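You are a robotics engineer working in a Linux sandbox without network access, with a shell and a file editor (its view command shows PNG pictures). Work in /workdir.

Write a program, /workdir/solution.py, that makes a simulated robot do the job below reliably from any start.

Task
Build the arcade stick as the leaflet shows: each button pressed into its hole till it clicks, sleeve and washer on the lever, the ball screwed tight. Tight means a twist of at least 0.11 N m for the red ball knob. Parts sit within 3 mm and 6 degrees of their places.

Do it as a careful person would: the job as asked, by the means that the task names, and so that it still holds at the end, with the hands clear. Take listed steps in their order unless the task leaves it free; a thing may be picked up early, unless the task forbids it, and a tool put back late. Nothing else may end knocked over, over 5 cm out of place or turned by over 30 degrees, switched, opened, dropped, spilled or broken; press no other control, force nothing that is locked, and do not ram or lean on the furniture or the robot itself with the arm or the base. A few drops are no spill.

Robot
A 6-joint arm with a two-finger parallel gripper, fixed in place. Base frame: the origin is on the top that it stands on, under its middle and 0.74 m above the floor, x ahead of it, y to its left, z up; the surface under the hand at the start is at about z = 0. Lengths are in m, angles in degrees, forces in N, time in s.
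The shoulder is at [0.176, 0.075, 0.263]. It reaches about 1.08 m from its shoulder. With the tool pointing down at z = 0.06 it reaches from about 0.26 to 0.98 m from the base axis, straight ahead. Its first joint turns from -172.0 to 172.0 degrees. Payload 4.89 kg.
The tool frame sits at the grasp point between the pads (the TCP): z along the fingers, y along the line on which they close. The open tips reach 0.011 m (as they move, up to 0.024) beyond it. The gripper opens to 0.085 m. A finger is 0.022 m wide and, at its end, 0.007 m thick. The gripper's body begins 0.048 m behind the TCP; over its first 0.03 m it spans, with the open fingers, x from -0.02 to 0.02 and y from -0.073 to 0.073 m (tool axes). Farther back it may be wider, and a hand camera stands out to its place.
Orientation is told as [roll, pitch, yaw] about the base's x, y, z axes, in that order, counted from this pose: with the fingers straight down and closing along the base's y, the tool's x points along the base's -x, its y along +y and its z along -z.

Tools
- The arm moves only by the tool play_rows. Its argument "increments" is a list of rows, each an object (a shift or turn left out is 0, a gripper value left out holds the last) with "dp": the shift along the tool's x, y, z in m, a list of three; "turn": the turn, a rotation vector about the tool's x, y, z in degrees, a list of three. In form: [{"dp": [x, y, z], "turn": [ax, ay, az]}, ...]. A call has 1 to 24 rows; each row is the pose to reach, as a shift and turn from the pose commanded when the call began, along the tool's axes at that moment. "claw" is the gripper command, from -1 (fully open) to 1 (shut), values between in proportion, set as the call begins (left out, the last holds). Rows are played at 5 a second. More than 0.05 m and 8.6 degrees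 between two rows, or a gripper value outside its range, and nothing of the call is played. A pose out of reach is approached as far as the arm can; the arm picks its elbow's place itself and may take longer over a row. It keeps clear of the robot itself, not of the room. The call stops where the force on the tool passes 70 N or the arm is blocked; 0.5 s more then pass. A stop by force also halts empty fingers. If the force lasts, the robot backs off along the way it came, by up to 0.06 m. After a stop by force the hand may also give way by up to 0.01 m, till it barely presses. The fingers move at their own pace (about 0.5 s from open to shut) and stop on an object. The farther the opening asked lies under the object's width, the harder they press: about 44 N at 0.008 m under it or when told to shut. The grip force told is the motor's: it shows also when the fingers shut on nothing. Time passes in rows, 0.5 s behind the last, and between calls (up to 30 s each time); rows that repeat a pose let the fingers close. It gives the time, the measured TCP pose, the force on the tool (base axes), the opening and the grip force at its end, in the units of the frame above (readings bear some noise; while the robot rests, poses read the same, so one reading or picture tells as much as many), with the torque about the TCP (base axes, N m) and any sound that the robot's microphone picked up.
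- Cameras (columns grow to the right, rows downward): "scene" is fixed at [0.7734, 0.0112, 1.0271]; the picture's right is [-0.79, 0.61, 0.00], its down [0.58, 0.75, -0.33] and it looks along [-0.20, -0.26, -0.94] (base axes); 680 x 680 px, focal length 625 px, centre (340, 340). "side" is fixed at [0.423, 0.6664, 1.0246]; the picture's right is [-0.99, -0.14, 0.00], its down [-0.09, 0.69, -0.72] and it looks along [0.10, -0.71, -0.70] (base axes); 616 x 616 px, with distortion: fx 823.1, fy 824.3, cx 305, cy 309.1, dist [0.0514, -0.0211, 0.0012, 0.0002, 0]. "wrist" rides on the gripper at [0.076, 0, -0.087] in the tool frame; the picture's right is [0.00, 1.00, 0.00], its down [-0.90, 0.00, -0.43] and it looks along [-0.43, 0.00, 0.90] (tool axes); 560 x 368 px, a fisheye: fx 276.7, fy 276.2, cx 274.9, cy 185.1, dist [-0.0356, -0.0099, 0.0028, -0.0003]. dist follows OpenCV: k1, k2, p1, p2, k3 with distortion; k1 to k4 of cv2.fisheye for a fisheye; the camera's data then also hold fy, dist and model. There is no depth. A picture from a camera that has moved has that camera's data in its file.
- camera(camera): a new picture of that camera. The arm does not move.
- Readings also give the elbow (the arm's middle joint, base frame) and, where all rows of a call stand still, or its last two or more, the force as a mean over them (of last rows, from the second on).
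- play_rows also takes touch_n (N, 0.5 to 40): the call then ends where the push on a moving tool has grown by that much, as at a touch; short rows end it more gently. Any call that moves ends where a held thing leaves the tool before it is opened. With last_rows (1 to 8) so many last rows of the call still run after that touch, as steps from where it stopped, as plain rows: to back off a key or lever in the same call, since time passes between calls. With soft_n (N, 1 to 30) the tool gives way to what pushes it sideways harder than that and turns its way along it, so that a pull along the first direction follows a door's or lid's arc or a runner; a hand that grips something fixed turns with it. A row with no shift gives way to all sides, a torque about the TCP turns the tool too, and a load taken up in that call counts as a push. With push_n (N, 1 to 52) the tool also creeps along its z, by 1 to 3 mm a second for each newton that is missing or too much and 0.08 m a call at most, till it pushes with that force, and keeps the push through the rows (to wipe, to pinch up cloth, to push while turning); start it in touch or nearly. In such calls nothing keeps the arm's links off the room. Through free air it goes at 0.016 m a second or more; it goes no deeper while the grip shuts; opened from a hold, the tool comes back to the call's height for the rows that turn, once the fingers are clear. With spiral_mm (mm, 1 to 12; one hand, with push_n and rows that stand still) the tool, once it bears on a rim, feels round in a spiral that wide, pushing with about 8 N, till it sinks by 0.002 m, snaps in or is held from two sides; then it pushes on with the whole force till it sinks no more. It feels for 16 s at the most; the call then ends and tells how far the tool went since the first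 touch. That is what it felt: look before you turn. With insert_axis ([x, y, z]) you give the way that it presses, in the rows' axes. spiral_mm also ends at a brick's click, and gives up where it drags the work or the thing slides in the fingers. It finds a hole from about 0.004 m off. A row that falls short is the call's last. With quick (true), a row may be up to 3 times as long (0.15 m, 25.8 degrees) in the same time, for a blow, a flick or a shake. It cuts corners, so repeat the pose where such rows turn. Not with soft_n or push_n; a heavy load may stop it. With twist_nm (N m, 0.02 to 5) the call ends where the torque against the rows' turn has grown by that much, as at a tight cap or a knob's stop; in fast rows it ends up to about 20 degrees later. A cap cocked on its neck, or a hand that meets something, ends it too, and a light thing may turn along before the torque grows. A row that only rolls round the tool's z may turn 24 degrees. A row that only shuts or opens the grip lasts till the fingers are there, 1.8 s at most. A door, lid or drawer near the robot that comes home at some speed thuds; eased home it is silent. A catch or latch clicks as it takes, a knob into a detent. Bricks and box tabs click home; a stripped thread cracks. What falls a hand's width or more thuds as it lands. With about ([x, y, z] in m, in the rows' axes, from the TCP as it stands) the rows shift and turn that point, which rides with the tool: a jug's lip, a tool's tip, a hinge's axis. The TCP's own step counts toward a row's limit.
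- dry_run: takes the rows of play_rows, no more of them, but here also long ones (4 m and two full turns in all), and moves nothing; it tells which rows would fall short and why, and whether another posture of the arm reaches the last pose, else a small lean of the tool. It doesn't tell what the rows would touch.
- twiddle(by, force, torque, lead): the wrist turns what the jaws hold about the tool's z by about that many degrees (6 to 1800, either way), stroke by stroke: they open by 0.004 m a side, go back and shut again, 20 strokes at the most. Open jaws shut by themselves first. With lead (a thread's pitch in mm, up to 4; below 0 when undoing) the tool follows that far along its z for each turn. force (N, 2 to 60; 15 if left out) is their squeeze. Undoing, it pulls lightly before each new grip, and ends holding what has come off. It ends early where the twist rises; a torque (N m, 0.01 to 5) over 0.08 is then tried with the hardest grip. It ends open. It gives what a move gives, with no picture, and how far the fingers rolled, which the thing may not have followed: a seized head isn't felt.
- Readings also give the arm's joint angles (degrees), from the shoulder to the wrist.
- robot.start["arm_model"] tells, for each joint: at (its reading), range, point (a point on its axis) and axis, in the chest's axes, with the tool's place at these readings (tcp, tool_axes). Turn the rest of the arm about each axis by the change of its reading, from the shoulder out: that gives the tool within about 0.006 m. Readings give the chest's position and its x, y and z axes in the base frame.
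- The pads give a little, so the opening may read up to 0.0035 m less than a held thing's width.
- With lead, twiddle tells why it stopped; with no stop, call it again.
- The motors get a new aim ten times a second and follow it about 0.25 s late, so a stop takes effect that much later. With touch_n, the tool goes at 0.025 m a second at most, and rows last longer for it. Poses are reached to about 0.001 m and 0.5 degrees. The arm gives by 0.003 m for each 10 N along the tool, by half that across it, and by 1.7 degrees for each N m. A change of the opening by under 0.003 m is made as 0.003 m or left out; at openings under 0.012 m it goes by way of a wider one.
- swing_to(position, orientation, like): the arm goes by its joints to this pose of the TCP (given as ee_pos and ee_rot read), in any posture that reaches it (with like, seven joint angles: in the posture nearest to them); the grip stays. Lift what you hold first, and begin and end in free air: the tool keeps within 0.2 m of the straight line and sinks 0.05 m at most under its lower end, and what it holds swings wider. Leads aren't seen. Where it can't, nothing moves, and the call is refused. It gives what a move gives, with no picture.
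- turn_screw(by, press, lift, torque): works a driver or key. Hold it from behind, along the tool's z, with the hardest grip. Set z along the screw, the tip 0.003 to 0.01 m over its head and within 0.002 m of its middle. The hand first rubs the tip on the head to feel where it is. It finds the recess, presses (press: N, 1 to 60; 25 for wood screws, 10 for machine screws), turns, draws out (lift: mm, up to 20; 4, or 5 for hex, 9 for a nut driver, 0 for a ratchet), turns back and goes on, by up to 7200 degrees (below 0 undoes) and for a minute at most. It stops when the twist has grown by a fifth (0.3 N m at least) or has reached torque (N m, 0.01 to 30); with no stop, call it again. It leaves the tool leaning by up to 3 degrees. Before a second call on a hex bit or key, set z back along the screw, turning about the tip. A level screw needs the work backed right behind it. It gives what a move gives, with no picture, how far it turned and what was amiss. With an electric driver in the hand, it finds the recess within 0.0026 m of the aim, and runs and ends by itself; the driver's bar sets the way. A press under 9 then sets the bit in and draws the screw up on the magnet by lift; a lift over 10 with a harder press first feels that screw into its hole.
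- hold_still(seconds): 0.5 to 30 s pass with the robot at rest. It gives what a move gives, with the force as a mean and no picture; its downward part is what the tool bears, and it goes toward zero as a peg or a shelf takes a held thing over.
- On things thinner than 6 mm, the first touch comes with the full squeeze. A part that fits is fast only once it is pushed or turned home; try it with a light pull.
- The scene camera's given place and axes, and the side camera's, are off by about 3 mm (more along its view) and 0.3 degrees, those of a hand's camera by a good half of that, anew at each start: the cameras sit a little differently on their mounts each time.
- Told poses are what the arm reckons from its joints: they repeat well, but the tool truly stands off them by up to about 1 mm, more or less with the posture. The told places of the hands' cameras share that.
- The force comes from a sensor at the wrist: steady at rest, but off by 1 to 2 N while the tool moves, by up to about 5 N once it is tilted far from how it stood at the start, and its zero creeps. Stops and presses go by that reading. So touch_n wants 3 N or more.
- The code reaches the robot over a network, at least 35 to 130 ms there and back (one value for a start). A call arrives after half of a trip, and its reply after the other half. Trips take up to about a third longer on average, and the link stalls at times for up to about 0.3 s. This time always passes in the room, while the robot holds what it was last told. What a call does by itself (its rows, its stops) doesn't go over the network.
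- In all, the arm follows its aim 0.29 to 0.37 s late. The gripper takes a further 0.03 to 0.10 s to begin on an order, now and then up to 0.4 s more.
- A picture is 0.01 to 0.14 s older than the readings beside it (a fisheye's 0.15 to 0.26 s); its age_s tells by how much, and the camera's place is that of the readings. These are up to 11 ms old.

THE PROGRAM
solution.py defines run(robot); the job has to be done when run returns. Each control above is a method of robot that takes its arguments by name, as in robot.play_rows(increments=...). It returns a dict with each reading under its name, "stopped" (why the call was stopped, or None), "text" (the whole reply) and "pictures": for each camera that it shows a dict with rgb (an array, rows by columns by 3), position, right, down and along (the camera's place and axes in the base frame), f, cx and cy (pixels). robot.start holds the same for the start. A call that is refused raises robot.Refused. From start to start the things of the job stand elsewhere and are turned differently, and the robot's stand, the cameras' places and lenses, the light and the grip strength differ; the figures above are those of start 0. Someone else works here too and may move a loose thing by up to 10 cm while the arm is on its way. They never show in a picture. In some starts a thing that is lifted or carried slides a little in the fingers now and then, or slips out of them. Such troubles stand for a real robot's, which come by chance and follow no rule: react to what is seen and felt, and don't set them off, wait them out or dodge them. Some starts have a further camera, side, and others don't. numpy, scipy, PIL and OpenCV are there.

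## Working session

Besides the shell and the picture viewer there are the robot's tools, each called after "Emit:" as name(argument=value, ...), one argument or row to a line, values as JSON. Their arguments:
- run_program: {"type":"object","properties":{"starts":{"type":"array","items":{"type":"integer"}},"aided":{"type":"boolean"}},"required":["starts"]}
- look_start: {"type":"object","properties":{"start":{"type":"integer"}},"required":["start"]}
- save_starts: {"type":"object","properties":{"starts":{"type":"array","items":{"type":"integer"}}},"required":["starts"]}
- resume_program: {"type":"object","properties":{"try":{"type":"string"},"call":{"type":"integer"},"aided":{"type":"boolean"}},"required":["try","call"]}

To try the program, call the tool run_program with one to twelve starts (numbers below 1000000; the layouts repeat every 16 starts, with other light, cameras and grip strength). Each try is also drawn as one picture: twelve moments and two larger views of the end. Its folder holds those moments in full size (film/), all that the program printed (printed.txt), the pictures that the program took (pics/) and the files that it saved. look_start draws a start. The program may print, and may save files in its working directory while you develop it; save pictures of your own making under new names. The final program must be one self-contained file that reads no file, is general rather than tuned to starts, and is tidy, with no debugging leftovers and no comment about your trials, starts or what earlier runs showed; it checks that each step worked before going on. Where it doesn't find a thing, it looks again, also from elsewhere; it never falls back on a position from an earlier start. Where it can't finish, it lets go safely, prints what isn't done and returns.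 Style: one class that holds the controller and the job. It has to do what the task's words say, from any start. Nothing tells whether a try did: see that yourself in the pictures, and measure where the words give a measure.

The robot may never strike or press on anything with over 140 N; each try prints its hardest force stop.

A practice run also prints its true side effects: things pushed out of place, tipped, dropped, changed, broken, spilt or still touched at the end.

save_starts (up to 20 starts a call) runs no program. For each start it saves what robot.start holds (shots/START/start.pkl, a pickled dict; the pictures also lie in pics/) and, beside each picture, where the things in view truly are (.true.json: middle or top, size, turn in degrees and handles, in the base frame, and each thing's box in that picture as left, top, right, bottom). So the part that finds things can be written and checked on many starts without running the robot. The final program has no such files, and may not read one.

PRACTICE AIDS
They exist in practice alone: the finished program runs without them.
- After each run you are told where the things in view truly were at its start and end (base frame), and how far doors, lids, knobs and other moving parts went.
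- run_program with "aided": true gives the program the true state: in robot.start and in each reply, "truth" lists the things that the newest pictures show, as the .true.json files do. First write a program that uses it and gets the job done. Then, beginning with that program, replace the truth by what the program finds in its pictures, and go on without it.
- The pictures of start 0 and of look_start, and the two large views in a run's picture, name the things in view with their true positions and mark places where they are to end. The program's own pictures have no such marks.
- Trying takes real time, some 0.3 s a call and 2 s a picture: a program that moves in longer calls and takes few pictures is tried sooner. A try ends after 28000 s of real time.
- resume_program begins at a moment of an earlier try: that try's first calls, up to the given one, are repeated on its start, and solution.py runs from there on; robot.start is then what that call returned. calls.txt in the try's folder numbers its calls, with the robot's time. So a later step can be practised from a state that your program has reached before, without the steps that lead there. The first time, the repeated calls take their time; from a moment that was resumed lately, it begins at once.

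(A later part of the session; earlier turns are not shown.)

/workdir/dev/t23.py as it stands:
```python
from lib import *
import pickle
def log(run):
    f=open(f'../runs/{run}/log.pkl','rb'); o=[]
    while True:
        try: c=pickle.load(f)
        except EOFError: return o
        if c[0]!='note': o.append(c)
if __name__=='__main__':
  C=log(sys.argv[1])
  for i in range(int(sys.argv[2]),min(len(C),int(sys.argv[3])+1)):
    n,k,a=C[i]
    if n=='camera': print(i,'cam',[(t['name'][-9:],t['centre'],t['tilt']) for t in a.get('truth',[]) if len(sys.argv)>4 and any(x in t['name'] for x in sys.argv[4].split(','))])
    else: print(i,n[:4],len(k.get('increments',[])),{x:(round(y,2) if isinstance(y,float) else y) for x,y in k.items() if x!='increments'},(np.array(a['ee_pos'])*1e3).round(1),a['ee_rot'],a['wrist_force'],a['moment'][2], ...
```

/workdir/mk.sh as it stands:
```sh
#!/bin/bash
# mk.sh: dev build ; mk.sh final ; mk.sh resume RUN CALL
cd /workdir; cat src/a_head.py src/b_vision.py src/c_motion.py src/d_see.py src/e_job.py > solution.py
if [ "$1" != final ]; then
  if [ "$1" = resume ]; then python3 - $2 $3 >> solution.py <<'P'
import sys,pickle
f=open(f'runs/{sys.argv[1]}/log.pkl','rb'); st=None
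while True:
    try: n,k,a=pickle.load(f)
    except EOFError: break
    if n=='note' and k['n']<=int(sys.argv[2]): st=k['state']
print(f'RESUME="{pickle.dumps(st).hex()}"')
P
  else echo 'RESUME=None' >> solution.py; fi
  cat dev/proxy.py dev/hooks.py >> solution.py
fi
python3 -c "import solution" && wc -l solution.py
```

```bash
cd /workdir && sed -n 62,95p src/c_motion.py; cat src/d_see.py
```

```text
            heights = np.where(np.all(local[..., :2] < solid.half[:2], axis=-1), top, heights)
        return heights

    @staticmethod
    def clearances(joints, gap, solids, load=None):
        """For each row of joint angles, how far arm, hand and load stay from each solid.

        The last column tells how far the hand stays from the arm itself.
        """
        balls = hand_balls(gap)
        if load:
            balls = np.vstack([balls, [*load.centre, np.hypot(load.shape.radius, load.shape.half)]])
        position, axes, links = arm_chain(joints)
        hand = position[:, None] + balls[:, :3] @ axes.transpose(0, 2, 1)
        points = np.concatenate([hand, links[:, 3:]], axis=1)
        radii = np.r_[balls[:, 3], [0.053] * (links.shape[1] - 3)]
        columns = [(solid_distance(solid, points) - radii).min(axis=1) for solid in solids]
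        large = balls[:, 3] > 0.012
        spans = np.linalg.norm(hand[:, None, large] - links[:, :14, None], axis=-1)
        columns.append(((spans - balls[large, 3]).min(axis=2) - ([0.075] * 6 + [0.045] * 8)).min(axis=1))
        return np.stack(columns, axis=1)

    def pose_costs(self, positions, axes, gap, solids, room):
        """A cost for each tool pose: infinite if out of reach or with less room, else low if roomy."""
        joints = solve_arm(positions, axes)
        costs = np.full(len(joints), np.inf)
        valid = np.isfinite(joints[:, 0])
        if valid.any():
            spare = self.clearances(joints[valid], gap, solids) - room
            crowding = 30 * np.exp(-np.maximum(spare, 0) / (3 * MM)).sum(axis=1)
            effort = np.abs(joints[valid] - self.joints) @ [0.01, 0.01, 0.01, 0.01, 0.01, 0.012]
            costs[valid] = np.where(spare.min(axis=1) > 0, crowding + effort, np.inf)
        return costs


    # ------------------------------------------------------------ seeing

    def boxes(self):
        return [solid for solid in self.fixtures()[1:] if len(solid.half) == 3]

    def view(self, camera="wrist"):
        """A new picture, in which the robot itself counts as not seen."""
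        picture = self.robot.camera(camera=camera)["pictures"][camera]
        links = arm_chain(self.joints[None])[2][0]
        middles = [SHOULDER, SHOULDER / 2, *links[:13 if camera == "wrist" else None]]
        bodies = [corners(middle - 0.055, middle + 0.055) for middle in middles]
        if camera == "wrist":
            view, hand = make_view(picture, self.lens_error), hand_bodies(self.gap)
        else:
            view, hand = make_view(picture), [corners([-0.06, -0.075, -0.2], [0.1, 0.075, 0.02])]
            view.origin += self.scene_error
        view.boxes = self.boxes()
        return hidden(view, bodies + [self.position + body @ self.axes.T for body in hand])

    def take_stock(self, views, middle, half):
        """Brings the list of loose parts up to date within a rectangle, where the views show it."""
        ranges = [np.arange(-size - 12 * CELL, size + 12 * CELL, CELL) for size in half]
        cells = middle + np.stack(np.meshgrid(*ranges, [0]), axis=-1)[:, :, 0] @ self.board.axes.T
        cells[..., 2] = self.floor(cells)
        points, on_panel, looks = cells + 13 * MM * UP, cells[..., 2] == PANEL_TOP, []
        for view in views:
            view = hidden(view, [np.vstack(piece_points(part)[-2:]) for part in self.mounted()])
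            view.boxes = self.boxes()
            pixels, sights = project(view, points), unit(view.origin - points)
            clear = sample(view.clear, pixels) * in_sight(view, points - 3 * MM * sights / sights[..., 2:])
            sharpness = view.focal[0] * MM / np.linalg.norm(view.origin - points, axis=-1)
            looks.append((view, pixels, ndimage.minimum_filter(clear, 3) * (sharpness * sights[..., 2]) ** 2))
        coverage = sum(weight for _, _, weight in looks)
        seen = np.pad(ndimage.uniform_filter((coverage > 0.1).astype(float), 7)[12:-12, 12:-12] > 0.6, 12)
        seen &= solid_distance(self.boxes()[-1], cells) > 5 * MM
        seen &= np.linalg.norm(cells - self.on_case(LEVER), axis=-1) > 12 * MM
        self.loose = [part for part in self.loose if not
                      seen.flat[np.argmin(np.linalg.norm(cells[..., :2] - part.centre[:2], axis=-1))]]
        for name, shape in SHAPES.items():
            missing = len(self.missing(name))
            if not missing or KIN[name] != name:
                continue
            zones = [(False, ~on_panel), (True, on_panel)] if name == "white" else [(False, 1)]
            colours = sum(weight * zone * sample(colour_map(view, name, panel), pixels)
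                          for view, pixels, weight in looks for panel, zone in zones)
            scores = blob_scores(colours / np.maximum(coverage, 0.05), shape)
            peaks = seen & (scores > 0.2) & (scores == ndimage.maximum_filter(scores, 15))
            doubtful = on_panel & (scores < (0.45 if name in HUES else 2))
            found = [make_part(name, cell + shape.half * UP, UP, score, doubt)
                     for cell, score, doubt in zip(cells[peaks], scores[peaks], doubtful[peaks])]
            found = [part for part in found if all(apart(part, other) > 0.024 for other in self.loose)]
            self.loose += sorted(found, key=lambda part: -part.score)[:missing + 2]

    def recognise(self, views, name, near):
        """The pose in which a part fits the views best near a place; the usual poses come first."""
        shape, colours, fits = SHAPES[name], colour_map(views[0], name, self.floor(near) == PANEL_TOP), []
        floors = set(self.floor(near + circle(14 * MM, 8))) | ({PEG_SEAT} if shape is WASHER else set())
        sunk_or_propped = {PANEL_TOP + step * MM for step in (-21, -15, -10, -5, 6) if PANEL_TOP in floors}
        usual = set(itertools.product(floors, shape.tilts[:2]))
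        rare = set(itertools.product(floors | sunk_or_propped, shape.tilts)) - usual
        freedoms = np.diag([3 * MM, 3 * MM, MM] + [0.05 * (shape is not BALL)] * 3)
        for poses in (usual, rare):
            for floor, tilt in poses:
                axes = turn(UP, np.arange(0, 360, 15 if tilt % 180 else 360)) @ turn(X, tilt) @ UP
                centre = [*near[:2], floor + rest_height(shape, axes[0])]
                guesses = [slide_match(views[0], make_part(name, centre, axis), colours) for axis in axes]
                for guess in sorted(guesses, key=lambda part: -part.score)[:4 if poses is usual else 2]:
                    fit = fit_part(views, guess, freedoms, (4, 3, 2))
                    afloat = abs(fit.centre[2] - centre[2]) / MM
                    if not tilt and shape is not BALL and afloat < 2.5 and is_upright(fit):
                        fit = make_part(name, [*fit.centre[:2], centre[2]], UP, fit.score)
                    oddness = 0.08 if poses is rare else 0.1 * np.clip(afloat - 2, 0, 1) * (tilt > 0)
                    fits.append((fit.score - 0.04 * (tilt > 0) - oddness, fit))
            merit, best = max(fits, key=lambda pair: pair[0])
            if merit > 0.66:
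                break
        return best

    def find_surroundings(self, views):
        """Finds the board and the leaflet near the case; gives how clearly the leaflet showed."""
        middle, axes = self.case.centre * [1, 1, 0], self.case.axes
        board = make_solid(middle + axes @ [0, BOARD_BEHIND, BOARD_HALF[2]], axes, *BOARD_HALF)
        sheet = make_solid(middle + axes @ [0, SHEET_BEHIND, 0.132], axes @ turn(X, SHEET_LEAN), *SHEET_HALF)
        self.board, _ = search_flat(views, board, [rectangle(BOARD_HALF, 3 * MM)], greenness, 0.12, 17)
        self.sheet, score = search_flat(views, sheet, SHEET_DRAWINGS, paleness, 0.12, 17)
        if score < 0.45:
            self.sheet = sheet
        return score

    def find_work(self):
        """Finds the case and what is round it, and calibrates both cameras on the case."""
        polygons = case_polygons(range(len(HOLES)))
        for aside in (35, -35, 0):
            scene = self.view("scene")
            sight = scene.axes[:, 2]
            middle = scene.origin + sight * (PANEL_TOP - CASE_HALF[2] - scene.origin[2]) / sight[2]
            rough, score = search_flat([scene], make_solid(middle, np.eye(3), *CASE_HALF), polygons,
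                                       paleness, 0.3, 180)
            self.case = rough
            if score + 0.3 * self.find_surroundings([scene]) > 0.92:
                break
            self.case = None
            self.rise(0.42)
            swing = turn(UP, bearing(middle - SHOULDER) + aside - bearing(self.position - SHOULDER))
            self.travel(SHOULDER + swing @ (self.position - SHOULDER), swing @ self.axes)
        else:
            raise RuntimeError("the case is not in sight")
        self.walls = [make_solid(self.board.centre + self.board.axes @ (wall + 3 * unit(wall)),
                                 self.board.axes, 3, 3, 3) for wall in WALLS]
        views, sights = [], []
        for _ in range(3):
            sights.append(self.face(self.on_case(0 * X), 0.22, 62, sights))
            views.append(self.view())
        case, score = search_flat(views, rough, polygons, paleness, 0.12, 33)
        if score < 0.6:
            raise RuntimeError("the case is not where it seemed to be")
        self.case, _, error = fit_case(views, case, range(len(HOLES)))
        self.lens_error += error
        if apart(self.case, rough) < 0.025:
            self.scene_error += self.case.centre - rough.centre
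            scene.origin += self.case.centre - rough.centre
        self.survey(SURVEYS[0], [scene] + [corrected(view, error) for view in views])

    def survey(self, places, views=()):
        """Looks over the table with the fixed camera, and with the hand's from above some places."""
        views = list(views) or [self.view("scene")]
        for x, y in places:
            try:
                self.face(self.board.centre + self.board.axes @ [x, y, 0.01], 0.3, 85)
                views.append(self.view())
            except RuntimeError as trouble:
                print(f"One look is left out: {trouble}.")
        if places:
            views.append(self.view("scene"))
            self.find_surroundings(views)
        self.take_stock(views, self.board.centre - 0.05 * self.board.axes[:, 1], (0.62, 0.4))

    def track_case(self, view, place):
        """Measures the case anew in a view of a place on it."""
        holes = range(self.done, len(HOLES))
        parts = [np.vstack(piece_points(part)[-2:]) for part in self.mounted()]
        view = hidden(view, parts + (piece_points(self.held()) if self.load else []))
        fits = [fit_case([view], self.case, holes, place)]
        if fits[0][1] < 0.8:
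            moved, _ = search_flat([view, self.view("scene")], self.case, case_polygons(holes), paleness, 0.12, 41)
            fits.append(fit_case([view], moved, holes, place))
        case, score, _ = max(fits, key=lambda fit: fit[1])
        if score < 0.55:
            raise RuntimeError("the case is not in sight")
        self.case = case

    def track_load(self, view):
        """Measures how the load sits between the fingers; says whether it can be mounted like that."""
        part, shifts = self.held(), np.c_[self.axes.T, np.zeros((3, 3))] * MM
        if not self.gripping:
            raise RuntimeError("it has slipped out of the fingers")

        def slide(other):
            return np.linalg.norm(other.centre - part.centre)

        fit = fit_part([view], part, 0.15 * shifts[:2])
        if fit.score < 0.6:
            starts = np.array(list(itertools.product(range(-9, 10, 3), (0,), (-2, 1, 4)))) @ shifts
            slid = max((fit_part([view], displaced(part, start), shifts * [[1], [0.15], [1]], (5, 4, 3, 2))
                        for start in starts), key=lambda other: other.score - 25 * slide(other))
            across = np.linalg.norm(np.cross(slid.centre - part.centre, unit(part.centre - view.origin)))
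            if slid.score > (1.25 if across > 1.5 * MM else 2.3) * fit.score + 0.06:
                fit = slid
        self.hold(fit)
        return fit.score > 0.1 and (slide(fit) < 2 * MM or part.shape is WASHER)

    def inspect(self, guess):
        """Looks closely at a sighting from two sides; gives the part that is there, if any."""
        sights = [self.face(guess.centre, 0.19)]
        views = [self.view()]
        self.loose = [part for part in self.loose if part is not guess]
        self.take_stock(views, guess.centre, (0.12, 0.12))
        near = [part for part in self.loose if part.name == KIN[guess.name] and apart(part, guess) < 0.024]
        if not near and guess.name in HUES:
            return None
        guess = min(near or [guess], key=lambda part: apart(part, guess))
        sights.append(self.face(guess.centre, 0.17, 52, sights))
        views.append(self.view())
        self.loose = [part for part in self.loose if part is not guess]
        part = max((self.recognise(views, name, guess.centre) for name in set(self.missing(guess.name))),
                   key=lambda fit: fit.score)
        if part.score < (0.35 if near and guess.score > 0.55 else 0.45):
            return None
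        part.sights, part.views = sights, views
        self.loose.append(part)
        return part

    def find_flat(self, ball):
        """Looks round the ball for its flat, where the thread is; says whether it is sure."""
        for _ in range(5):
            ball.sights.append(self.face(ball.centre, 0.16, 18, ball.sights))
            ball.views.append(self.view())
            fit = fit_part(ball.views, ball, np.eye(6)[:3] * 2 * MM)
            if fit.score < 0.65 * ball.score:
                raise RuntimeError("it has moved")
            ball.centre = fit.centre
            axis, clearness = ball_axis(ball.views, ball)
            raised = (ball.centre[2] - self.floor(ball.centre) - rest_height(BALL, UP)) / MM
            tilted = clearness + 10 * np.clip(raised - 1, -1, 0.6)
            if len(ball.views) >= 4 and not -3 < tilted < 18:
                break
        ball.axis = axis if tilted > 7 else UP
        return not 0 < tilted < 7

    def locate(self, name):
        """Finds a loose part; looks again, and from elsewhere, if it is not where it was seen."""
        def promise(guess):
            in_the_way = -0.3 if guess.doubtful else 0.3 * (guess.centre[2] > PANEL_TOP)
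            return guess.score - apart(guess, self.case) + in_the_way - (guess.name not in (name, KIN[name]))

        for places in (None, [], *SURVEYS):
            if places is not None:
                self.survey(places)
            tried = []
            for _ in range(5):
                guesses = [part for part in self.loose if KIN[part.name] == KIN[name]
                           and all(apart(part, other) > 0.015 for other in tried)]
                if not guesses:
                    break
                tried.append(max(guesses, key=promise))
                try:
                    part = self.inspect(tried[-1])
                except RuntimeError as trouble:
                    print(f"One look is left out: {trouble}.")
                    continue
                if part and part.name == name:
                    return part
        raise RuntimeError("it is nowhere in sight")

    def sight_in_place(self, name, place):
        """Looks for a part at its place; gives it and its height over its seat, or None twice."""
        shape, sights, views = SHAPES[name], [], []
        for _ in range(2):
            sights.append(self.face(self.on_case(place, shape.seat + 0.01), 0.17, 52, sights))
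            views.append(self.view())
        with suppress(RuntimeError):  # a part that lies askew may cover the case's marks
            self.track_case(views[-1], place)
        seat = self.on_case(place, shape.seat)
        fit = max((fit_part(views, make_part(name, seat + height * UP), np.eye(6)[:3] * 2 * MM, (4, 3, 2))
                   for height in np.arange(0, shape.entry - shape.seat, 2.8 * MM)), key=lambda part: part.score)
        offset, colour = fit.centre - seat, np.mean([colour_share(view, fit) for view in views])
        centred = np.linalg.norm(offset[:2]) < 3 * MM + 0.15 * offset[2]
        if centred and colour > 0.3 and fit.score > 0.4:
            return fit, offset[2]
        return None, None
```

```bash
cd /workdir && cat dev/hooks.py dev/proxy.py; cat dev/tr.sh; cat dev/t40.py
```

```text
# ---- development logging
import traceback,sys
np.set_printoptions(suppress=True,linewidth=200,precision=4)
def _brief(x):
    if isinstance(x,Record) and hasattr(x,'shape'): return f"<{x.name} {(x.centre*1e3).round(1)} t{angle_between(x.axis,UP):.0f} s{x.score:.2f}>"
    if isinstance(x,Record): return '.'
    if isinstance(x,(float,np.floating)): return f'{x:.4f}'
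    if isinstance(x,(list,tuple)): return '['+','.join(_brief(y) for y in x[:14])+']'
    return str(x)[:60]
def _wrap(name,extra=None):
    f=getattr(ArcadeBuilder,name)
    def g(s,*a,**k):
        n=s.robot.n
        s.robot.note(enter=name,n=n,args=[_light(x) for x in a],state=_state(s))
        try: r=f(s,*a,**k)
        except Exception as e:
            print(f'  #{n}-{s.robot.n} {name}({",".join(map(_brief,a))}) !! {e}'); raise
        print(f'  #{n}-{s.robot.n} {name}({",".join(map(_brief,a[:1]))}) -> {_brief(r)} {extra(s) if extra else ""}')
        return r
    setattr(ArcadeBuilder,name,g)
def _light(x):
    if isinstance(x,Record): return None if hasattr(x,'rgb') else Record(**{k:v for k,v in vars(x).items() if k not in('views','shape')})
    if isinstance(x,list): return [_light(y) for y in x]
    return None if callable(x) else x
def _state(s): return {k:_light(v) for k,v in vars(s).items() if k!='robot'}
def _load(s): return f'load {(s.load.centre*1e3).round(1)} {np.degrees(np.arctan2(s.load.axis[0],-s.load.axis[2])):.0f} gap {s.gap}' if s.load else ''
for _n,_e in dict(find_work=lambda s:(s.lens_error*1e3).round(1),survey=lambda s:_brief(s.loose),inspect=None,find_flat=None,pick=_load,track_load=_load,track_case=None,set_down=None,
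    insert=lambda s:(_brief(s.held()) if s.load else '',s.force),press_button=None,start_thread=None,screw_ball=None,sight_in_place=None,twist=None,recover=None,mount=lambda s:f'==== t={s.robot.t:.0f}').items():
    if hasattr(ArcadeBuilder,_n): _wrap(_n,_e)
def run(robot):
    p=Proxy(robot); s=ArcadeBuilder(p); t0=time.time(); OUT=sys.stdout; sys.stdout=open('trace.txt','w',buffering=1)
    if RESUME:
        def heavy(x):
            if isinstance(x,list): return [heavy(y) for y in x]
            if isinstance(x,Record) and hasattr(x,'name'): x.shape=SHAPES[x.name]
            return x
        st=pickle.loads(bytes.fromhex(RESUME))
        for k in st:
            if k not in('position','axes','joints','gap','aim','aim_axes'): setattr(s,k,heavy(st[k]))
        ArcadeBuilder.find_work=lambda s:None
    try: s.build()
    except Exception: traceback.print_exc(file=__import__('sys').stdout)
    sys.stdout=OUT; print(*[l.strip() for l in open('trace.txt') if l[0]!=' ' and '(test)' not in l][-6:],sep='\n'); print(f'done {s.done} calls {p.n} robot {p.t:.0f}s real {time.time()-t0:.0f}s cpu {time.process_time():.0f}s')
import pickle, time
class Proxy:
    """Development only: logs every call."""
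    def __init__(s,robot):
        s.r=robot; s.start=robot.start; s.Refused=robot.Refused; s.f=open('log.pkl','wb'); s.n=0; s.t=0; s.put('start',{},robot.start)
    def put(s,name,k,a):
        b=dict(a); b['pictures']={c:{**p,'rgb':None} for c,p in a.get('pictures',{}).items()}
        pickle.dump((name,k,b),s.f); s.f.flush()
    def note(s,**k): pickle.dump(('note',k,{}),s.f); s.f.flush()
    def __getattr__(s,name):
        def f(**k):
            a=getattr(s.r,name)(**k); s.n+=1; s.t=a.get('time_s',s.t); s.put(name,k,a); return a
        return f
#!/bin/bash
grep -v "track_load\|track_case\|twist\|recover() ->\|^Step\|mount(.*!!" /workdir/runs/$1/trace.txt | sed 's/  */ /g; s/survey(\[\[[^>]*\]\])/survey(..)/' | cut -c1-${2:-150}
from t23 import *
import glob,os
for run in sorted(glob.glob('../runs/'+sys.argv[1]+'*')):
    run=os.path.basename(run); C=log(run)
    for i,(n,k,a) in enumerate(C):
        st=a.get('stopped')
        if st and 'as was asked' not in st and 'amount asked' not in st: print(run,i,st[:150])
    F=[(np.linalg.norm(a['wrist_force']),i) for i,(n,k,a) in enumerate(C) if 'wrist_force' in a]
    print(run,'max force',max(F))
```

```bash
cd /workdir && sed -i 's/sight_in_place=None,twist=None/sight_in_place=None,feel_sleeve=None,twist=None/' dev/hooks.py && ./mk.sh
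```

```text
1598 solution.py
```

Emit:
run_program(
  starts=[1609,1625,1641,1607,1623,1639,1612,1657],
  aided=true,
)

```text
start 1609: the program ran to its end; ended at 930 s after 524 calls; force stops 0; side effects: none; picture: runs/025_start1609/film.png
truly, at the start (base frame, m): lever sleeve middle [0.441, -0.259, 0.021], turned 150.0 degrees; dust washer middle [0.34, -0.25, 0.018], turned -90.0 degrees; red arcade button middle [0.103, -0.671, 0.016], turned 116.0 degrees; blue arcade button middle [0.427, -0.177, 0.025], turned -105.0 degrees; yellow arcade button middle [0.002, -0.232, 0.016], turned 31.0 degrees; green arcade button middle [0.423, -0.689, 0.025], turned 147.0 degrees; yellow arcade button middle [0.386, -0.57, 0.025], turned 1.0 degrees; green arcade button middle [0.246, -0.132, 0.025], turned -9.0 degrees; red arcade button middle [0.405, -0.331, 0.025], turned -120.0 degrees; blue arcade button middle [0.183, -0.808, 0.016], turned 62.0 degrees; small white arcade button middle [0.446, -0.49, 0.025], turned 34.0 degrees; small orange arcade button middle [0.287, -0.196, 0.025], turned -26.0 degrees; red ball knob middle [0.331, -0.877, 0.016], turned -1.0 degrees; arcade stick case middle [0.255, -0.45, 0.053], turned -90.0 degrees; arcade work board middle [0.305, -0.45, 0.011], turned -90.0 degrees; arcade stick leaflet middle [0.585, -0.464, 0.133], turned -89.0 degrees
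truly, at the end (base frame, m): lever sleeve middle [0.251, -0.363, 0.076], turned 113.0 degrees; dust washer middle [0.25, -0.362, 0.065], turned -104.0 degrees; red arcade button middle [0.238, -0.517, 0.058], turned 120.0 degrees; blue arcade button middle [0.279, -0.482, 0.058], turned -151.0 degrees; yellow arcade button middle [0.224, -0.437, 0.058], turned 3.0 degrees; green arcade button middle [0.273, -0.562, 0.058], turned -112.0 degrees; yellow arcade button middle [0.279, -0.522, 0.058], turned 76.0 degrees; green arcade button middle [0.238, -0.477, 0.058], turned -21.0 degrees; red arcade button middle [0.265, -0.442, 0.058], turned -139.0 degrees; blue arcade button middle [0.232, -0.557, 0.058], turned 67.0 degrees; small white arcade button middle [0.325, -0.5, 0.058], turned 19.0 degrees; small orange arcade button middle [0.325, -0.54, 0.058], turned -29.0 degrees; red ball knob middle [0.25, -0.362, 0.104], turned 60.0 degrees; arcade stick case middle [0.255, -0.45, 0.053], turned -90.0 degrees; arcade work board middle [0.305, -0.45, 0.011], turned -90.0 degrees; arcade stick leaflet middle [0.585, -0.464, 0.133], turned -89.0 degrees
Step 6 (green): it has moved.
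The arcade stick is built.
done 13 calls 524 robot 930s real 972s cpu 108s

start 1625: the program ran to its end; ended at 1327 s after 710 calls; force stops 0; side effects: none; picture: runs/025_start1625/film.png
truly, at the start (base frame, m): lever sleeve middle [0.441, -0.259, 0.021], turned 150.0 degrees; dust washer middle [0.34, -0.25, 0.018], turned -90.0 degrees; red arcade button middle [0.103, -0.671, 0.016], turned 116.0 degrees; blue arcade button middle [0.427, -0.177, 0.025], turned -105.0 degrees; yellow arcade button middle [0.002, -0.232, 0.016], turned 31.0 degrees; green arcade button middle [0.423, -0.689, 0.025], turned 147.0 degrees; yellow arcade button middle [0.386, -0.57, 0.025], turned 1.0 degrees; green arcade button middle [0.246, -0.132, 0.025], turned -9.0 degrees; red arcade button middle [0.405, -0.331, 0.025], turned -120.0 degrees; blue arcade button middle [0.183, -0.808, 0.016], turned 62.0 degrees; small white arcade button middle [0.446, -0.49, 0.025], turned 34.0 degrees; small orange arcade button middle [0.287, -0.196, 0.025], turned -26.0 degrees; red ball knob middle [0.331, -0.877, 0.016], turned -1.0 degrees; arcade stick case middle [0.255, -0.45, 0.053], turned -90.0 degrees; arcade work board middle [0.305, -0.45, 0.011], turned -90.0 degrees
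truly, at the end (base frame, m): lever sleeve middle [0.251, -0.363, 0.076], turned 116.0 degrees; dust washer middle [0.25, -0.362, 0.065], turned -104.0 degrees; red arcade button middle [0.238, -0.517, 0.058], turned 117.0 degrees; blue arcade button middle [0.232, -0.557, 0.058], turned -133.0 degrees; yellow arcade button middle [0.224, -0.437, 0.058], turned 105.0 degrees; green arcade button middle [0.238, -0.477, 0.058], turned 176.0 degrees; yellow arcade button middle [0.279, -0.522, 0.058], turned -101.0 degrees; green arcade button middle [0.273, -0.562, 0.058], turned -69.0 degrees; red arcade button middle [0.265, -0.442, 0.058], turned -137.0 degrees; blue arcade button middle [0.279, -0.482, 0.058], turned 123.0 degrees; small white arcade button middle [0.325, -0.5, 0.058], turned 17.0 degrees; small orange arcade button middle [0.325, -0.54, 0.058], turned 73.0 degrees; red ball knob middle [0.25, -0.362, 0.104], turned 24.0 degrees; arcade stick case middle [0.255, -0.45, 0.053], turned -90.0 degrees; arcade work board middle [0.305, -0.45, 0.011], turned -90.0 degrees; arcade stick leaflet middle [0.585, -0.464, 0.133], turned -89.0 degrees
Step 2 (orange): it has moved.
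The arcade stick is built.
done 13 calls 710 robot 1327s real 1258s cpu 154s

start 1641: the program ran to its end; ended at 869 s after 530 calls; force stops 0; side effects: none; picture: runs/025_start1641/film.png
truly, at the start (base frame, m): lever sleeve middle [0.441, -0.259, 0.021], turned 150.0 degrees; dust washer middle [0.34, -0.25, 0.018], turned -90.0 degrees; red arcade button middle [0.103, -0.671, 0.016], turned 116.0 degrees; blue arcade button middle [0.427, -0.177, 0.025], turned -105.0 degrees; yellow arcade button middle [0.002, -0.232, 0.016], turned 31.0 degrees; green arcade button middle [0.423, -0.689, 0.025], turned 147.0 degrees; yellow arcade button middle [0.386, -0.57, 0.025], turned 1.0 degrees; green arcade button middle [0.246, -0.132, 0.025], turned -9.0 degrees; red arcade button middle [0.405, -0.331, 0.025], turned -120.0 degrees; blue arcade button middle [0.183, -0.808, 0.016], turned 62.0 degrees; small white arcade button middle [0.446, -0.49, 0.025], turned 34.0 degrees; small orange arcade button middle [0.287, -0.196, 0.025], turned -26.0 degrees; red ball knob middle [0.331, -0.877, 0.016], turned -1.0 degrees; arcade stick leaflet middle [0.585, -0.464, 0.133], turned -89.0 degrees
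truly, at the end (base frame, m): lever sleeve middle [0.251, -0.362, 0.076], turned 119.0 degrees; dust washer middle [0.25, -0.362, 0.065], turned -105.0 degrees; red arcade button middle [0.238, -0.517, 0.058], turned 117.0 degrees; blue arcade button middle [0.279, -0.482, 0.058], turned -150.0 degrees; yellow arcade button middle [0.224, -0.437, 0.058], turned 104.0 degrees; green arcade button middle [0.273, -0.562, 0.058], turned 130.0 degrees; yellow arcade button middle [0.279, -0.522, 0.058], turned 77.0 degrees; green arcade button middle [0.238, -0.477, 0.058], turned -21.0 degrees; red arcade button middle [0.265, -0.442, 0.058], turned -136.0 degrees; blue arcade button middle [0.232, -0.557, 0.058], turned 65.0 degrees; small white arcade button middle [0.325, -0.5, 0.058], turned 22.0 degrees; small orange arcade button middle [0.325, -0.54, 0.058], turned -38.0 degrees; red ball knob middle [0.25, -0.362, 0.104], turned 75.0 degrees; arcade stick case middle [0.255, -0.45, 0.053], turned -90.0 degrees; arcade work board middle [0.305, -0.451, 0.011], turned -90.0 degrees; arcade stick leaflet middle [0.585, -0.464, 0.133], turned -89.0 degrees
The arcade stick is built.
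done 13 calls 530 robot 869s real 889s cpu 82s

start 1607: the program ran to its end; ended at 1020 s after 624 calls; force stops 0; side effects: none; picture: runs/025_start1607/film.png
truly, at the start (base frame, m): lever sleeve middle [0.794, -0.422, 0.007], turned 180.0 degrees; dust washer middle [0.8, -0.29, 0.018], turned -180.0 degrees; red arcade button middle [0.422, 0.002, 0.016], turned 89.0 degrees; blue arcade button middle [0.855, -0.441, 0.016], turned -16.0 degrees; yellow arcade button middle [0.785, 0.012, 0.016], turned 73.0 degrees; green arcade button middle [0.357, -0.322, 0.025], turned -15.0 degrees; yellow arcade button middle [0.548, -0.366, 0.025], turned -65.0 degrees; green arcade button middle [0.852, -0.019, 0.016], turned 110.0 degrees; red arcade button middle [0.746, -0.375, 0.025], turned -134.0 degrees; blue arcade button middle [0.304, -0.138, 0.025], turned 175.0 degrees; small white arcade button middle [0.603, -0.373, 0.025], turned 166.0 degrees; small orange arcade button middle [0.963, -0.34, 0.013], turned -120.0 degrees; red ball knob middle [0.176, -0.331, 0.016], turned -124.0 degrees
truly, at the end (base frame, m): lever sleeve middle [0.688, -0.2, 0.076], turned 101.0 degrees; dust washer middle [0.689, -0.2, 0.065], turned -180.0 degrees; red arcade button middle [0.533, -0.188, 0.058], turned 55.0 degrees; blue arcade button middle [0.568, -0.229, 0.058], turned -92.0 degrees; yellow arcade button middle [0.613, -0.174, 0.058], turned 102.0 degrees; green arcade button middle [0.488, -0.223, 0.058], turned 30.0 degrees; yellow arcade button middle [0.528, -0.229, 0.058], turned -127.0 degrees; green arcade button middle [0.573, -0.188, 0.058], turned 54.0 degrees; red arcade button middle [0.608, -0.215,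 0.058], turned -131.0 degrees; blue arcade button middle [0.493, -0.182, 0.058], turned 54.0 degrees; small white arcade button middle [0.551, -0.275, 0.058], turned 165.0 degrees; small orange arcade button middle [0.511, -0.275, 0.058], turned -10.0 degrees; red ball knob middle [0.688, -0.2, 0.104], turned 131.0 degrees; arcade stick case middle [0.6, -0.205, 0.053], turned -180.0 degrees; arcade work board middle [0.6, -0.255, 0.011], turned 180.0 degrees; arcade stick leaflet middle [0.603, -0.536, 0.133], turned -179.0 degrees
The arcade stick is built.
done 13 calls 624 robot 1020s real 987s cpu 100s

start 1623: the program ran to its end; ended at 1113 s after 648 calls; force stops 0; side effects: none; picture: runs/025_start1623/film.png
truly, at the start (base frame, m): lever sleeve middle [0.794, -0.422, 0.007], turned 180.0 degrees; dust washer middle [0.8, -0.29, 0.018], turned -180.0 degrees; red arcade button middle [0.422, 0.002, 0.016], turned 89.0 degrees; blue arcade button middle [0.855, -0.441, 0.016], turned -16.0 degrees; yellow arcade button middle [0.785, 0.012, 0.016], turned 73.0 degrees; green arcade button middle [0.357, -0.322, 0.025], turned -15.0 degrees; yellow arcade button middle [0.548, -0.366, 0.025], turned -65.0 degrees; green arcade button middle [0.852, -0.019, 0.016], turned 110.0 degrees; red arcade button middle [0.746, -0.375, 0.025], turned -134.0 degrees; blue arcade button middle [0.304, -0.138, 0.025], turned 175.0 degrees; small white arcade button middle [0.603, -0.373, 0.025], turned 166.0 degrees; small orange arcade button middle [0.963, -0.34, 0.013], turned -120.0 degrees; red ball knob middle [0.176, -0.331, 0.016], turned -124.0 degrees; arcade stick leaflet middle [0.603, -0.536, 0.133], turned -179.0 degrees
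truly, at the end (base frame, m): lever sleeve middle [0.688, -0.2, 0.076], turned 102.0 degrees; dust washer middle [0.688, -0.2, 0.065], turned 179.0 degrees; red arcade button middle [0.533, -0.189, 0.058], turned -1.0 degrees; blue arcade button middle [0.493, -0.183, 0.058], turned 99.0 degrees; yellow arcade button middle [0.613, -0.175, 0.058], turned 102.0 degrees; green arcade button middle [0.488, -0.224, 0.058], turned 31.0 degrees; yellow arcade button middle [0.528, -0.23, 0.058], turned -122.0 degrees; green arcade button middle [0.573, -0.189, 0.058], turned -52.0 degrees; red arcade button middle [0.608, -0.216, 0.058], turned -133.0 degrees; blue arcade button middle [0.568, -0.23, 0.058], turned -169.0 degrees; small white arcade button middle [0.55, -0.276, 0.058], turned 168.0 degrees; small orange arcade button middle [0.51, -0.276, 0.058], turned 48.0 degrees; red ball knob middle [0.688, -0.201, 0.104], turned 131.0 degrees; arcade stick case middle [0.6, -0.206, 0.053], turned 180.0 degrees; arcade work board middle [0.6, -0.255, 0.011], turned -180.0 degrees; arcade stick leaflet middle [0.603, -0.536, 0.133], turned -179.0 degrees
Step 8 (green): it sits askew in its hole.
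The arcade stick is built.
done 13 calls 648 robot 1113s real 1111s cpu 114s

start 1639: the program ran to its end; ended at 1032 s after 628 calls; force stops 0; side effects: none; picture: runs/025_start1639/film.png
truly, at the start (base frame, m): lever sleeve middle [0.794, -0.422, 0.007], turned 180.0 degrees; dust washer middle [0.8, -0.29, 0.018], turned -180.0 degrees; red arcade button middle [0.422, 0.002, 0.016], turned 89.0 degrees; blue arcade button middle [0.855, -0.441, 0.016], turned -16.0 degrees; yellow arcade button middle [0.785, 0.012, 0.016], turned 73.0 degrees; green arcade button middle [0.357, -0.322, 0.025], turned -15.0 degrees; yellow arcade button middle [0.548, -0.366, 0.025], turned -65.0 degrees; green arcade button middle [0.852, -0.019, 0.016], turned 110.0 degrees; red arcade button middle [0.746, -0.375, 0.025], turned -134.0 degrees; blue arcade button middle [0.304, -0.138, 0.025], turned 175.0 degrees; small white arcade button middle [0.603, -0.373, 0.025], turned 166.0 degrees; small orange arcade button middle [0.963, -0.34, 0.013], turned -120.0 degrees; red ball knob middle [0.176, -0.331, 0.016], turned -124.0 degrees; arcade stick case middle [0.6, -0.205, 0.053], turned -180.0 degrees; arcade work board middle [0.6, -0.255, 0.011], turned -180.0 degrees; arcade stick leaflet middle [0.603, -0.536, 0.133], turned -179.0 degrees
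truly, at the end (base frame, m): lever sleeve middle [0.689, -0.2, 0.076], turned 173.0 degrees; dust washer middle [0.689, -0.2, 0.065], turned -180.0 degrees; red arcade button middle [0.534, -0.188, 0.058], turned 59.0 degrees; blue arcade button middle [0.494, -0.182, 0.058], turned -132.0 degrees; yellow arcade button middle [0.614, -0.174, 0.058], turned 103.0 degrees; green arcade button middle [0.574, -0.188, 0.058], turned 57.0 degrees; yellow arcade button middle [0.529, -0.229, 0.058], turned -95.0 degrees; green arcade button middle [0.489, -0.223, 0.058], turned 96.0 degrees; red arcade button middle [0.609, -0.215, 0.058], turned -132.0 degrees; blue arcade button middle [0.569, -0.229, 0.058], turned -171.0 degrees; small white arcade button middle [0.551, -0.275, 0.058], turned 165.0 degrees; small orange arcade button middle [0.511, -0.275, 0.058], turned 55.0 degrees; red ball knob middle [0.689, -0.2, 0.104], turned -78.0 degrees; arcade stick case middle [0.601, -0.205, 0.053], turned -180.0 degrees; arcade work board middle [0.6, -0.255, 0.011], turned -180.0 degrees; arcade stick leaflet middle [0.603, -0.536, 0.133], turned -179.0 degrees
Step 11 (sleeve): stopped in row 20: the held thing left the tool; the commanded pose is now the measured one.
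The arcade stick is built.
done 13 calls 628 robot 1032s real 1011s cpu 105s

start 1612: the program ran to its end; ended at 943 s after 553 calls; force stops 0; side effects: none; picture: runs/025_start1612/film.png
truly, at the start (base frame, m): lever sleeve middle [0.501, -0.397, 0.021], turned -112.0 degrees; dust washer middle [0.75, -0.29, 0.018], turned -180.0 degrees; red arcade button middle [0.264, -0.069, 0.016], turned -164.0 degrees; blue arcade button middle [0.806, -0.409, 0.025], turned 142.0 degrees; yellow arcade button middle [0.75, -0.145, 0.025], turned 0.0 degrees; green arcade button middle [0.286, -0.342, 0.025], turned -25.0 degrees; yellow arcade button middle [0.376, -0.361, 0.025], turned -9.0 degrees; green arcade button middle [0.749, -0.063, 0.016], turned -160.0 degrees; red arcade button middle [0.712, -0.389, 0.025], turned 147.0 degrees; blue arcade button middle [0.338, -0.13, 0.025], turned -70.0 degrees; small white arcade button middle [0.508, -0.354, 0.025], turned 148.0 degrees; small orange arcade button middle [0.825, -0.256, 0.025], turned -90.0 degrees; red ball knob middle [0.267, -0.279, 0.025], turned -120.0 degrees; arcade stick leaflet middle [0.55, -0.535, 0.133], turned 180.0 degrees; arcade stick case middle [0.55, -0.205, 0.053], turned 180.0 degrees; arcade work board middle [0.55, -0.255, 0.011], turned 180.0 degrees
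truly, at the end (base frame, m): lever sleeve middle [0.638, -0.2, 0.076], turned -96.0 degrees; dust washer middle [0.639, -0.201, 0.065], turned 180.0 degrees; red arcade button middle [0.483, -0.189, 0.058], turned 0.0 degrees; blue arcade button middle [0.443, -0.183, 0.058], turned 53.0 degrees; yellow arcade button middle [0.478, -0.23, 0.058], turned -43.0 degrees; green arcade button middle [0.523, -0.188, 0.058], turned -8.0 degrees; yellow arcade button middle [0.563, -0.174, 0.058], turned -39.0 degrees; green arcade button middle [0.438, -0.224, 0.058], turned 139.0 degrees; red arcade button middle [0.558, -0.215, 0.058], turned 149.0 degrees; blue arcade button middle [0.518, -0.229, 0.058], turned -39.0 degrees; small white arcade button middle [0.5, -0.275, 0.058], turned 147.0 degrees; small orange arcade button middle [0.46, -0.276, 0.058], turned 135.0 degrees; red ball knob middle [0.638, -0.2, 0.104], turned 0.0 degrees; arcade stick case middle [0.55, -0.205, 0.053], turned -180.0 degrees; arcade work board middle [0.55, -0.255, 0.011], turned 180.0 degrees; arcade stick leaflet middle [0.55, -0.535, 0.133], turned 180.0 degrees
Step 11 (sleeve): it has moved.
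The arcade stick is built.
done 13 calls 553 robot 943s real 938s cpu 91s

start 1657: the program ran to its end; ended at 1020 s after 570 calls; force stops 0; side effects: none; picture: runs/025_start1657/film.png
truly, at the start (base frame, m): lever sleeve middle [0.441, -0.259, 0.021], turned 150.0 degrees; dust washer middle [0.34, -0.25, 0.018], turned -90.0 degrees; red arcade button middle [0.103, -0.671, 0.016], turned 116.0 degrees; blue arcade button middle [0.427, -0.177, 0.025], turned -105.0 degrees; yellow arcade button middle [0.002, -0.232, 0.016], turned 31.0 degrees; green arcade button middle [0.423, -0.689, 0.025], turned 147.0 degrees; yellow arcade button middle [0.386, -0.57, 0.025], turned 1.0 degrees; green arcade button middle [0.246, -0.132, 0.025], turned -9.0 degrees; red arcade button middle [0.405, -0.331, 0.025], turned -120.0 degrees; blue arcade button middle [0.183, -0.808, 0.016], turned 62.0 degrees; small white arcade button middle [0.446, -0.49, 0.025], turned 34.0 degrees; small orange arcade button middle [0.287, -0.196, 0.025], turned -26.0 degrees; red ball knob middle [0.331, -0.877, 0.016], turned -1.0 degrees
truly, at the end (base frame, m): lever sleeve middle [0.25, -0.363, 0.076], turned 118.0 degrees; dust washer middle [0.25, -0.362, 0.065], turned -105.0 degrees; red arcade button middle [0.265, -0.442, 0.058], turned 132.0 degrees; blue arcade button middle [0.279, -0.482, 0.058], turned -150.0 degrees; yellow arcade button middle [0.224, -0.437, 0.058], turned -12.0 degrees; green arcade button middle [0.273, -0.562, 0.058], turned 129.0 degrees; yellow arcade button middle [0.279, -0.522, 0.058], turned 77.0 degrees; green arcade button middle [0.238, -0.477, 0.058], turned -145.0 degrees; red arcade button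 middle [0.238, -0.517, 0.058], turned 118.0 degrees; blue arcade button middle [0.232, -0.557, 0.058], turned 66.0 degrees; small white arcade button middle [0.325, -0.5, 0.058], turned 18.0 degrees; small orange arcade button middle [0.325, -0.54, 0.058], turned -30.0 degrees; red ball knob middle [0.25, -0.362, 0.104], turned -31.0 degrees; arcade stick case middle [0.255, -0.45, 0.053], turned -90.0 degrees; arcade work board middle [0.305, -0.451, 0.011], turned -90.0 degrees; arcade stick leaflet middle [0.585, -0.464, 0.133], turned -89.0 degrees
The arcade stick is built.
done 13 calls 570 robot 1020s real 1008s cpu 126s
```

```bash
cd /workdir; cd dev; ./tr.sh 025_start1639 170 | sed -n '/mount(blue/,$p' | tail -50; python3 t40.py 025
```

```text
 #278-282 inspect(<green [ 354.4 -323. 25. ] t0 s0.86>) -> <green [ 357.5 -321.4 25. ] t0 s0.82> 
 #282-289 pick(<green [ 357.5 -321.4 25. ] t0 s0.82>) -> True load [-0.7 0.1 24.4] 0 gap 0.0331
 #289-298 insert([ 0.027 -0.017 0. ]) -> True ('<green [ 573.7 -188.6 74. ] t0 s0.00>', array([0.2, 0. , 0.2]))
 #300-307 press_button(green) -> None 
 #278-307 mount(green) -> None ==== t=486
 #307-312 inspect(<red [420. 2.4 16. ] t0 s0.90>) -> <red [421.9 3.3 16. ] t0 s0.83> 
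 #312-319 pick(<red [421.9 3.3 16. ] t0 s0.83>) -> True load [-0.9 -0. 24.5] -0 gap 0.0331
 #319-328 insert([ 0.067 -0.017 0. ]) -> True ('<red [ 532.9 -188. 74.4] t0 s0.00>', array([2.2, 1. , 0.2]))
 #330-338 press_button(red) -> None 
 #307-338 mount(red) -> None ==== t=534
 #338-343 inspect(<blue [ 860.1 -442.6 16. ] t0 s0.91>) -> <blue [ 855.7 -440.9 16.2] t83 s0.80> 
 #343-350 pick(<blue [ 855.7 -440.9 16.2] t83 s0.80>) -> True load [-0.2 0.1 20.7] -91 gap 0.0331
 #350-358 set_down() -> None 
 #358-363 inspect(<blue [792.2 2.1 16.2] t83 s2.00>) -> <blue [790.7 1.7 16.9] t82 s0.78> 
 #363-371 pick(<blue [790.7 1.7 16.9] t82 s0.78>) -> True load [ 0.8 0.3 22.6] -35 gap 0.0331
 #371-379 set_down() -> None 
 #379-384 inspect(<blue [792.9 1.7 17.1] t0 s2.00>) -> <blue [792.4 2.2 16. ] t0 s0.76> 
 #384-391 pick(<blue [792.4 2.2 16. ] t0 s0.76>) -> True load [-0.3 0.2 24.5] -0 gap 0.0331
 #391-401 insert([ 0.107 -0.023 0. ]) -> True ('<blue [ 494.4 -181.7 74.7] t0 s0.00>', array([ 0.4, -0.1, -0.4]))
 #403-413 press_button(blue) -> None 
 #338-413 mount(blue) -> None ==== t=661
 #413-418 inspect(<white [ 795. -420.5 16. ] t0 s0.69>) -> <sleeve [ 794.7 -421.7 7.4] t92 s0.63> 
 #418-427 pick(<sleeve [ 794.7 -421.7 7.4] t92 s0.63>) -> True load [ 5. 0.2 24.7] 49 gap 0.0144
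 #427-428 set_down() !! stopped in row 20: the held thing left the tool; the commanded pose is now the measured one
 #430-434 survey(..) -> None [<red [ 169.5 -334.1 16. ] t0 s0.77>,<white [ 826.3 -180.1 25. ] t0 s0.74>,<white [ 739.4 -283.1 80. ] t0 s0.22>,<washer [ 668.5 -116.1 65.2]
 #434-442 feel_sleeve(sleeve) -> [None,None] 
 #442-447 inspect(<white [ 826.3 -180.1 25. ] t0 s0.74>) -> <sleeve [ 827.7 -180.9 16.3] t88 s0.73> 
 #447-455 pick(<sleeve [ 827.7 -180.9 16.3] t88 s0.73>) -> True load [-2.3 -0. 27.5] -42 gap 0.014
 #455-463 set_down() -> None 
 #463-468 inspect(<sleeve [792.4 -0.8 13.5] t0 s2.00>) -> <sleeve [791.4 2.1 11.5] t0 s0.71> 
 #468-476 pick(<sleeve [791.4 2.1 11.5] t0 s0.71>) -> True load [-0.2 0.1 21.7] 0 gap 0.0137
 #476-485 insert([-0.088 -0.005 0. ]) -> True ('<sleeve [ 689. -200.8 77.1] t0 s0.00>', array([ 0. , 0.2, -0.3]))
 #487-495 feel_sleeve(sleeve) -> [<sleeve [ 688.9 -200.2 75.5] t0 s0.00>,0] 
 #434-495 mount(sleeve) -> None ==== t=799
 #495-496 survey([]) -> None [<red [ 169.5 -334.1 16. ] t0 s0.77>]
 #496-508 survey(..) -> None [<red [ 174.2 -333.5 16. ] t0 s0.93>,<washer [ 799. -290.7 10.2] t0 s0.63>,<washer [ 665.7 -116.3 65.2] t0 s0.34>,<washer [ 713.2 -116.1 65.2
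 #508-512 inspect(<washer [ 799. -290.7 10.2] t0 s0.63>) -> <washer [ 800. -290.6 18.2] t0 s0.59> 
 #512-519 pick(<washer [ 800. -290.6 18.2] t0 s0.59>) -> True load [-0.9 0.1 18.1] -0 gap 0.0364
 #519-528 insert([-0.088 -0.005 0. ]) -> True ('<washer [ 689.4 -199.9 73.7] t0 s0.00>', array([ 0.2, 0.1, -0.3]))
 #530-534 sight_in_place(washer) -> [<washer [ 689.1 -200.4 66.3] t0 s0.68>,0.0011] 
 #495-534 mount(washer) -> None ==== t=858
 #534-539 inspect(<red [ 174.2 -333.5 16. ] t0 s0.93>) -> <ball [ 176.2 -331.2 15.2] t0 s0.92> 
 #539-545 find_flat(<ball [ 176.3 -330.9 16. ] t0 s0.92>) -> True 
 #545-552 pick(<ball [ 176.3 -330.9 16. ] t0 s0.92>) -> True load [-0.3 0. 12.5] -0 gap 0.0349
 #559-564 start_thread(-1.0000) -> True 
 #552-564 insert([-0.088 -0.005 0. ]) -> True ('<ball [ 687.9 -200.1 109.1] t0 s0.00>', array([ 0.5, 0.9, -3.9]))
 #564-621 screw_ball(0.0050) -> None 
 #621-626 sight_in_place(ball) -> [<ball [ 688.5 -200.1 103.7] t0 s0.85>,-0.0001] 
 #534-626 mount(ball) -> None ==== t=1029
The arcade stick is built.
025_start1607 max force (np.float64(40.02811511925087), 155)
025_start1609 max force (np.float64(34.32637469934744), 224)
025_start1612 max force (np.float64(44.376908409667294), 175)
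025_start1623 max force (np.float64(41.11228526851798), 122)
025_start1625 max force (np.float64(36.60122948754591), 410)
025_start1639 428 stopped in row 20: the held thing left the tool; the commanded pose is now the measured one
025_start1639 max force (np.float64(36.440362237497034), 250)
025_start1641 max force (np.float64(40.743220294915325), 151)
025_start1657 max force (np.float64(35.77009924503984), 144)
```

```bash
cd /workdir/dev; grep -n -B28 -A22 "askew" ../runs/025_start1623/trace.txt | sed 's/  */ /g' | cut -c1-170 | head -70
```

```text
49- #193-193 track_case(.) -> None 
50- #191-196 insert([0.072 0.024 0. ]) -> True ('<yellow [ 528. -229.9 68.3] t0 s0.00>', array([-1.2, 0. , 0.2]))
51- #198-207 press_button(yellow) -> None 
52- #179-207 mount(yellow) -> None ==== t=346
53- #207-212 inspect(<green [ 356.4 -321.7 25. ] t0 s0.92>) -> <green [ 357.4 -323. 25. ] t0 s0.81> 
54- #219-219 track_load(.) -> True load [-0.5 0.2 24.1] -0 gap 0.0331
55- #212-219 pick(<green [ 357.4 -323. 25. ] t0 s0.81>) -> True load [-0.5 0.2 24.1] -0 gap 0.0331
56- #221-221 track_load(.) -> True load [-0.3 0.3 24.1] -0 gap 0.0331
57- #221-221 track_case(.) -> None 
58- #219-225 insert([0.112 0.018 0. ]) -> True ('<green [ 488.6 -223.7 68.3] t0 s0.00>', array([-0.1, -0.3, 0.1]))
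59- #227-235 press_button(green) -> None 
60- #207-235 mount(green) -> None ==== t=392
61- #235-240 inspect(<yellow [782.1 14.8 16. ] t0 s0.86>) -> <yellow [784.5 11.3 16. ] t0 s0.78> 
62- #249-249 track_load(.) -> True load [-0.5 0.2 24.8] -0 gap 0.0331
63- #240-249 pick(<yellow [784.5 11.3 16. ] t0 s0.78>) -> True load [-0.5 0.2 24.8] -0 gap 0.0331
64- #251-251 track_load(.) -> True load [-0.5 0.4 24.8] -0 gap 0.0331
65- #251-251 track_case(.) -> None 
66- #249-256 insert([-0.013 -0.031 0. ]) -> True ('<yellow [ 613.2 -175.2 67.4] t0 s0.00>', array([-0.5, 0. , -0.1]))
67- #258-268 press_button(yellow) -> None 
68- #235-268 mount(yellow) -> None ==== t=446
69- #268-273 inspect(<green [857. -20.3 16. ] t0 s0.93>) -> <green [850.9 -18.2 16. ] t0 s0.76> 
70- #282-282 track_load(.) -> True load [-0.2 0.7 25.8] -0 gap 0.0331
71- #273-282 pick(<green [850.9 -18.2 16. ] t0 s0.76>) -> True load [-0.2 0.7 25.8] -0 gap 0.0331
72- #285-285 track_load(.) -> True load [ 0. 1. 25.8] -0 gap 0.0331
73- #285-285 track_case(.) -> None 
74- #288-288 track_load(.) -> True load [-0.1 0.8 25.8] -0 gap 0.0331
75- #288-288 track_case(.) -> None 
76- #282-295 insert([ 0.027 -0.017 0. ]) -> True ('<green [ 573.3 -189.3 75.3] t0 s0.00>', array([ 0.9, -0.3, 1.4]))
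77: #297-300 press_button(green,[ 0.027 -0.017 0. ]) !! it sits askew in its hole
78: #268-300 mount(green,[ 0.027 -0.017 0. ],False) !! it sits askew in its hole
79:Step 8 (green): it sits askew in its hole.
80- #300-302 recover() -> None 
81- #306-307 track_case(.) -> None 
82- #302-307 sight_in_place(green) -> [<green [ 573.9 -190.8 69.7] t0 s0.59>,0.0117] 
83- #307-312 inspect(<green [ 573.9 -190.8 69.7] t0 s2.00>) -> <green [ 573.3 -192.2 70. ] t0 s0.76> 
84- #319-319 track_load(.) -> True load [-8.3 -0.2 27.9] -0 gap 0.034
85- #312-319 pick(<green [ 573.3 -192.2 70. ] t0 s0.76>) -> True load [-8.3 -0.2 27.9] -0 gap 0.034
86- #321-321 track_load(.) -> True load [-8.3 -0.1 27.9] -0 gap 0.034
87- #321-321 track_case(.) -> None 
88- #319-328 insert([ 0.027 -0.017 0. ]) -> True ('<green [ 573.4 -189.7 76.5] t0 s0.00>', array([-0.6, -2.7, 2.4]))
89- #330-338 press_button(green) -> None 
90- #302-338 mount(green) -> None ==== t=559
91- #338-343 inspect(<red [419.6 5.6 16. ] t0 s0.86>) -> <red [421.3 2.5 16. ] t0 s0.76> 
92- #350-350 track_load(.) -> True load [-0.1 0.2 24.4] -0 gap 0.0331
93- #343-350 pick(<red [421.3 2.5 16. ] t0 s0.76>) -> True load [-0.1 0.2 24.4] -0 gap 0.0331
94- #352-352 track_load(.) -> True load [-0.1 0.4 24.4] -0 gap 0.0331
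95- #352-352 track_case(.) -> None 
96- #350-359 insert([ 0.067 -0.017 0. ]) -> True ('<red [ 533.2 -188.2 74. ] t0 s0.00>', array([-0.5, 0.4, 0.1]))
97- #361-369 press_button(red) -> None 
98- #338-369 mount(red) -> None ==== t=609
99- #369-374 inspect(<blue [ 856.1 -442.8 16. ] t0 s0.88>) -> <blue [ 854.7 -441.9 16.7] t83 s0.77> 
100- #381-381 track_load(.) -> True load [ 0.4 0. 20.7] -84 gap 0.0331
101- #374-381 pick(<blue [ 854.7 -441.9 16.7] t83 s0.77>) -> True load [ 0.4 0. 20.7] -84 gap 0.0331
```

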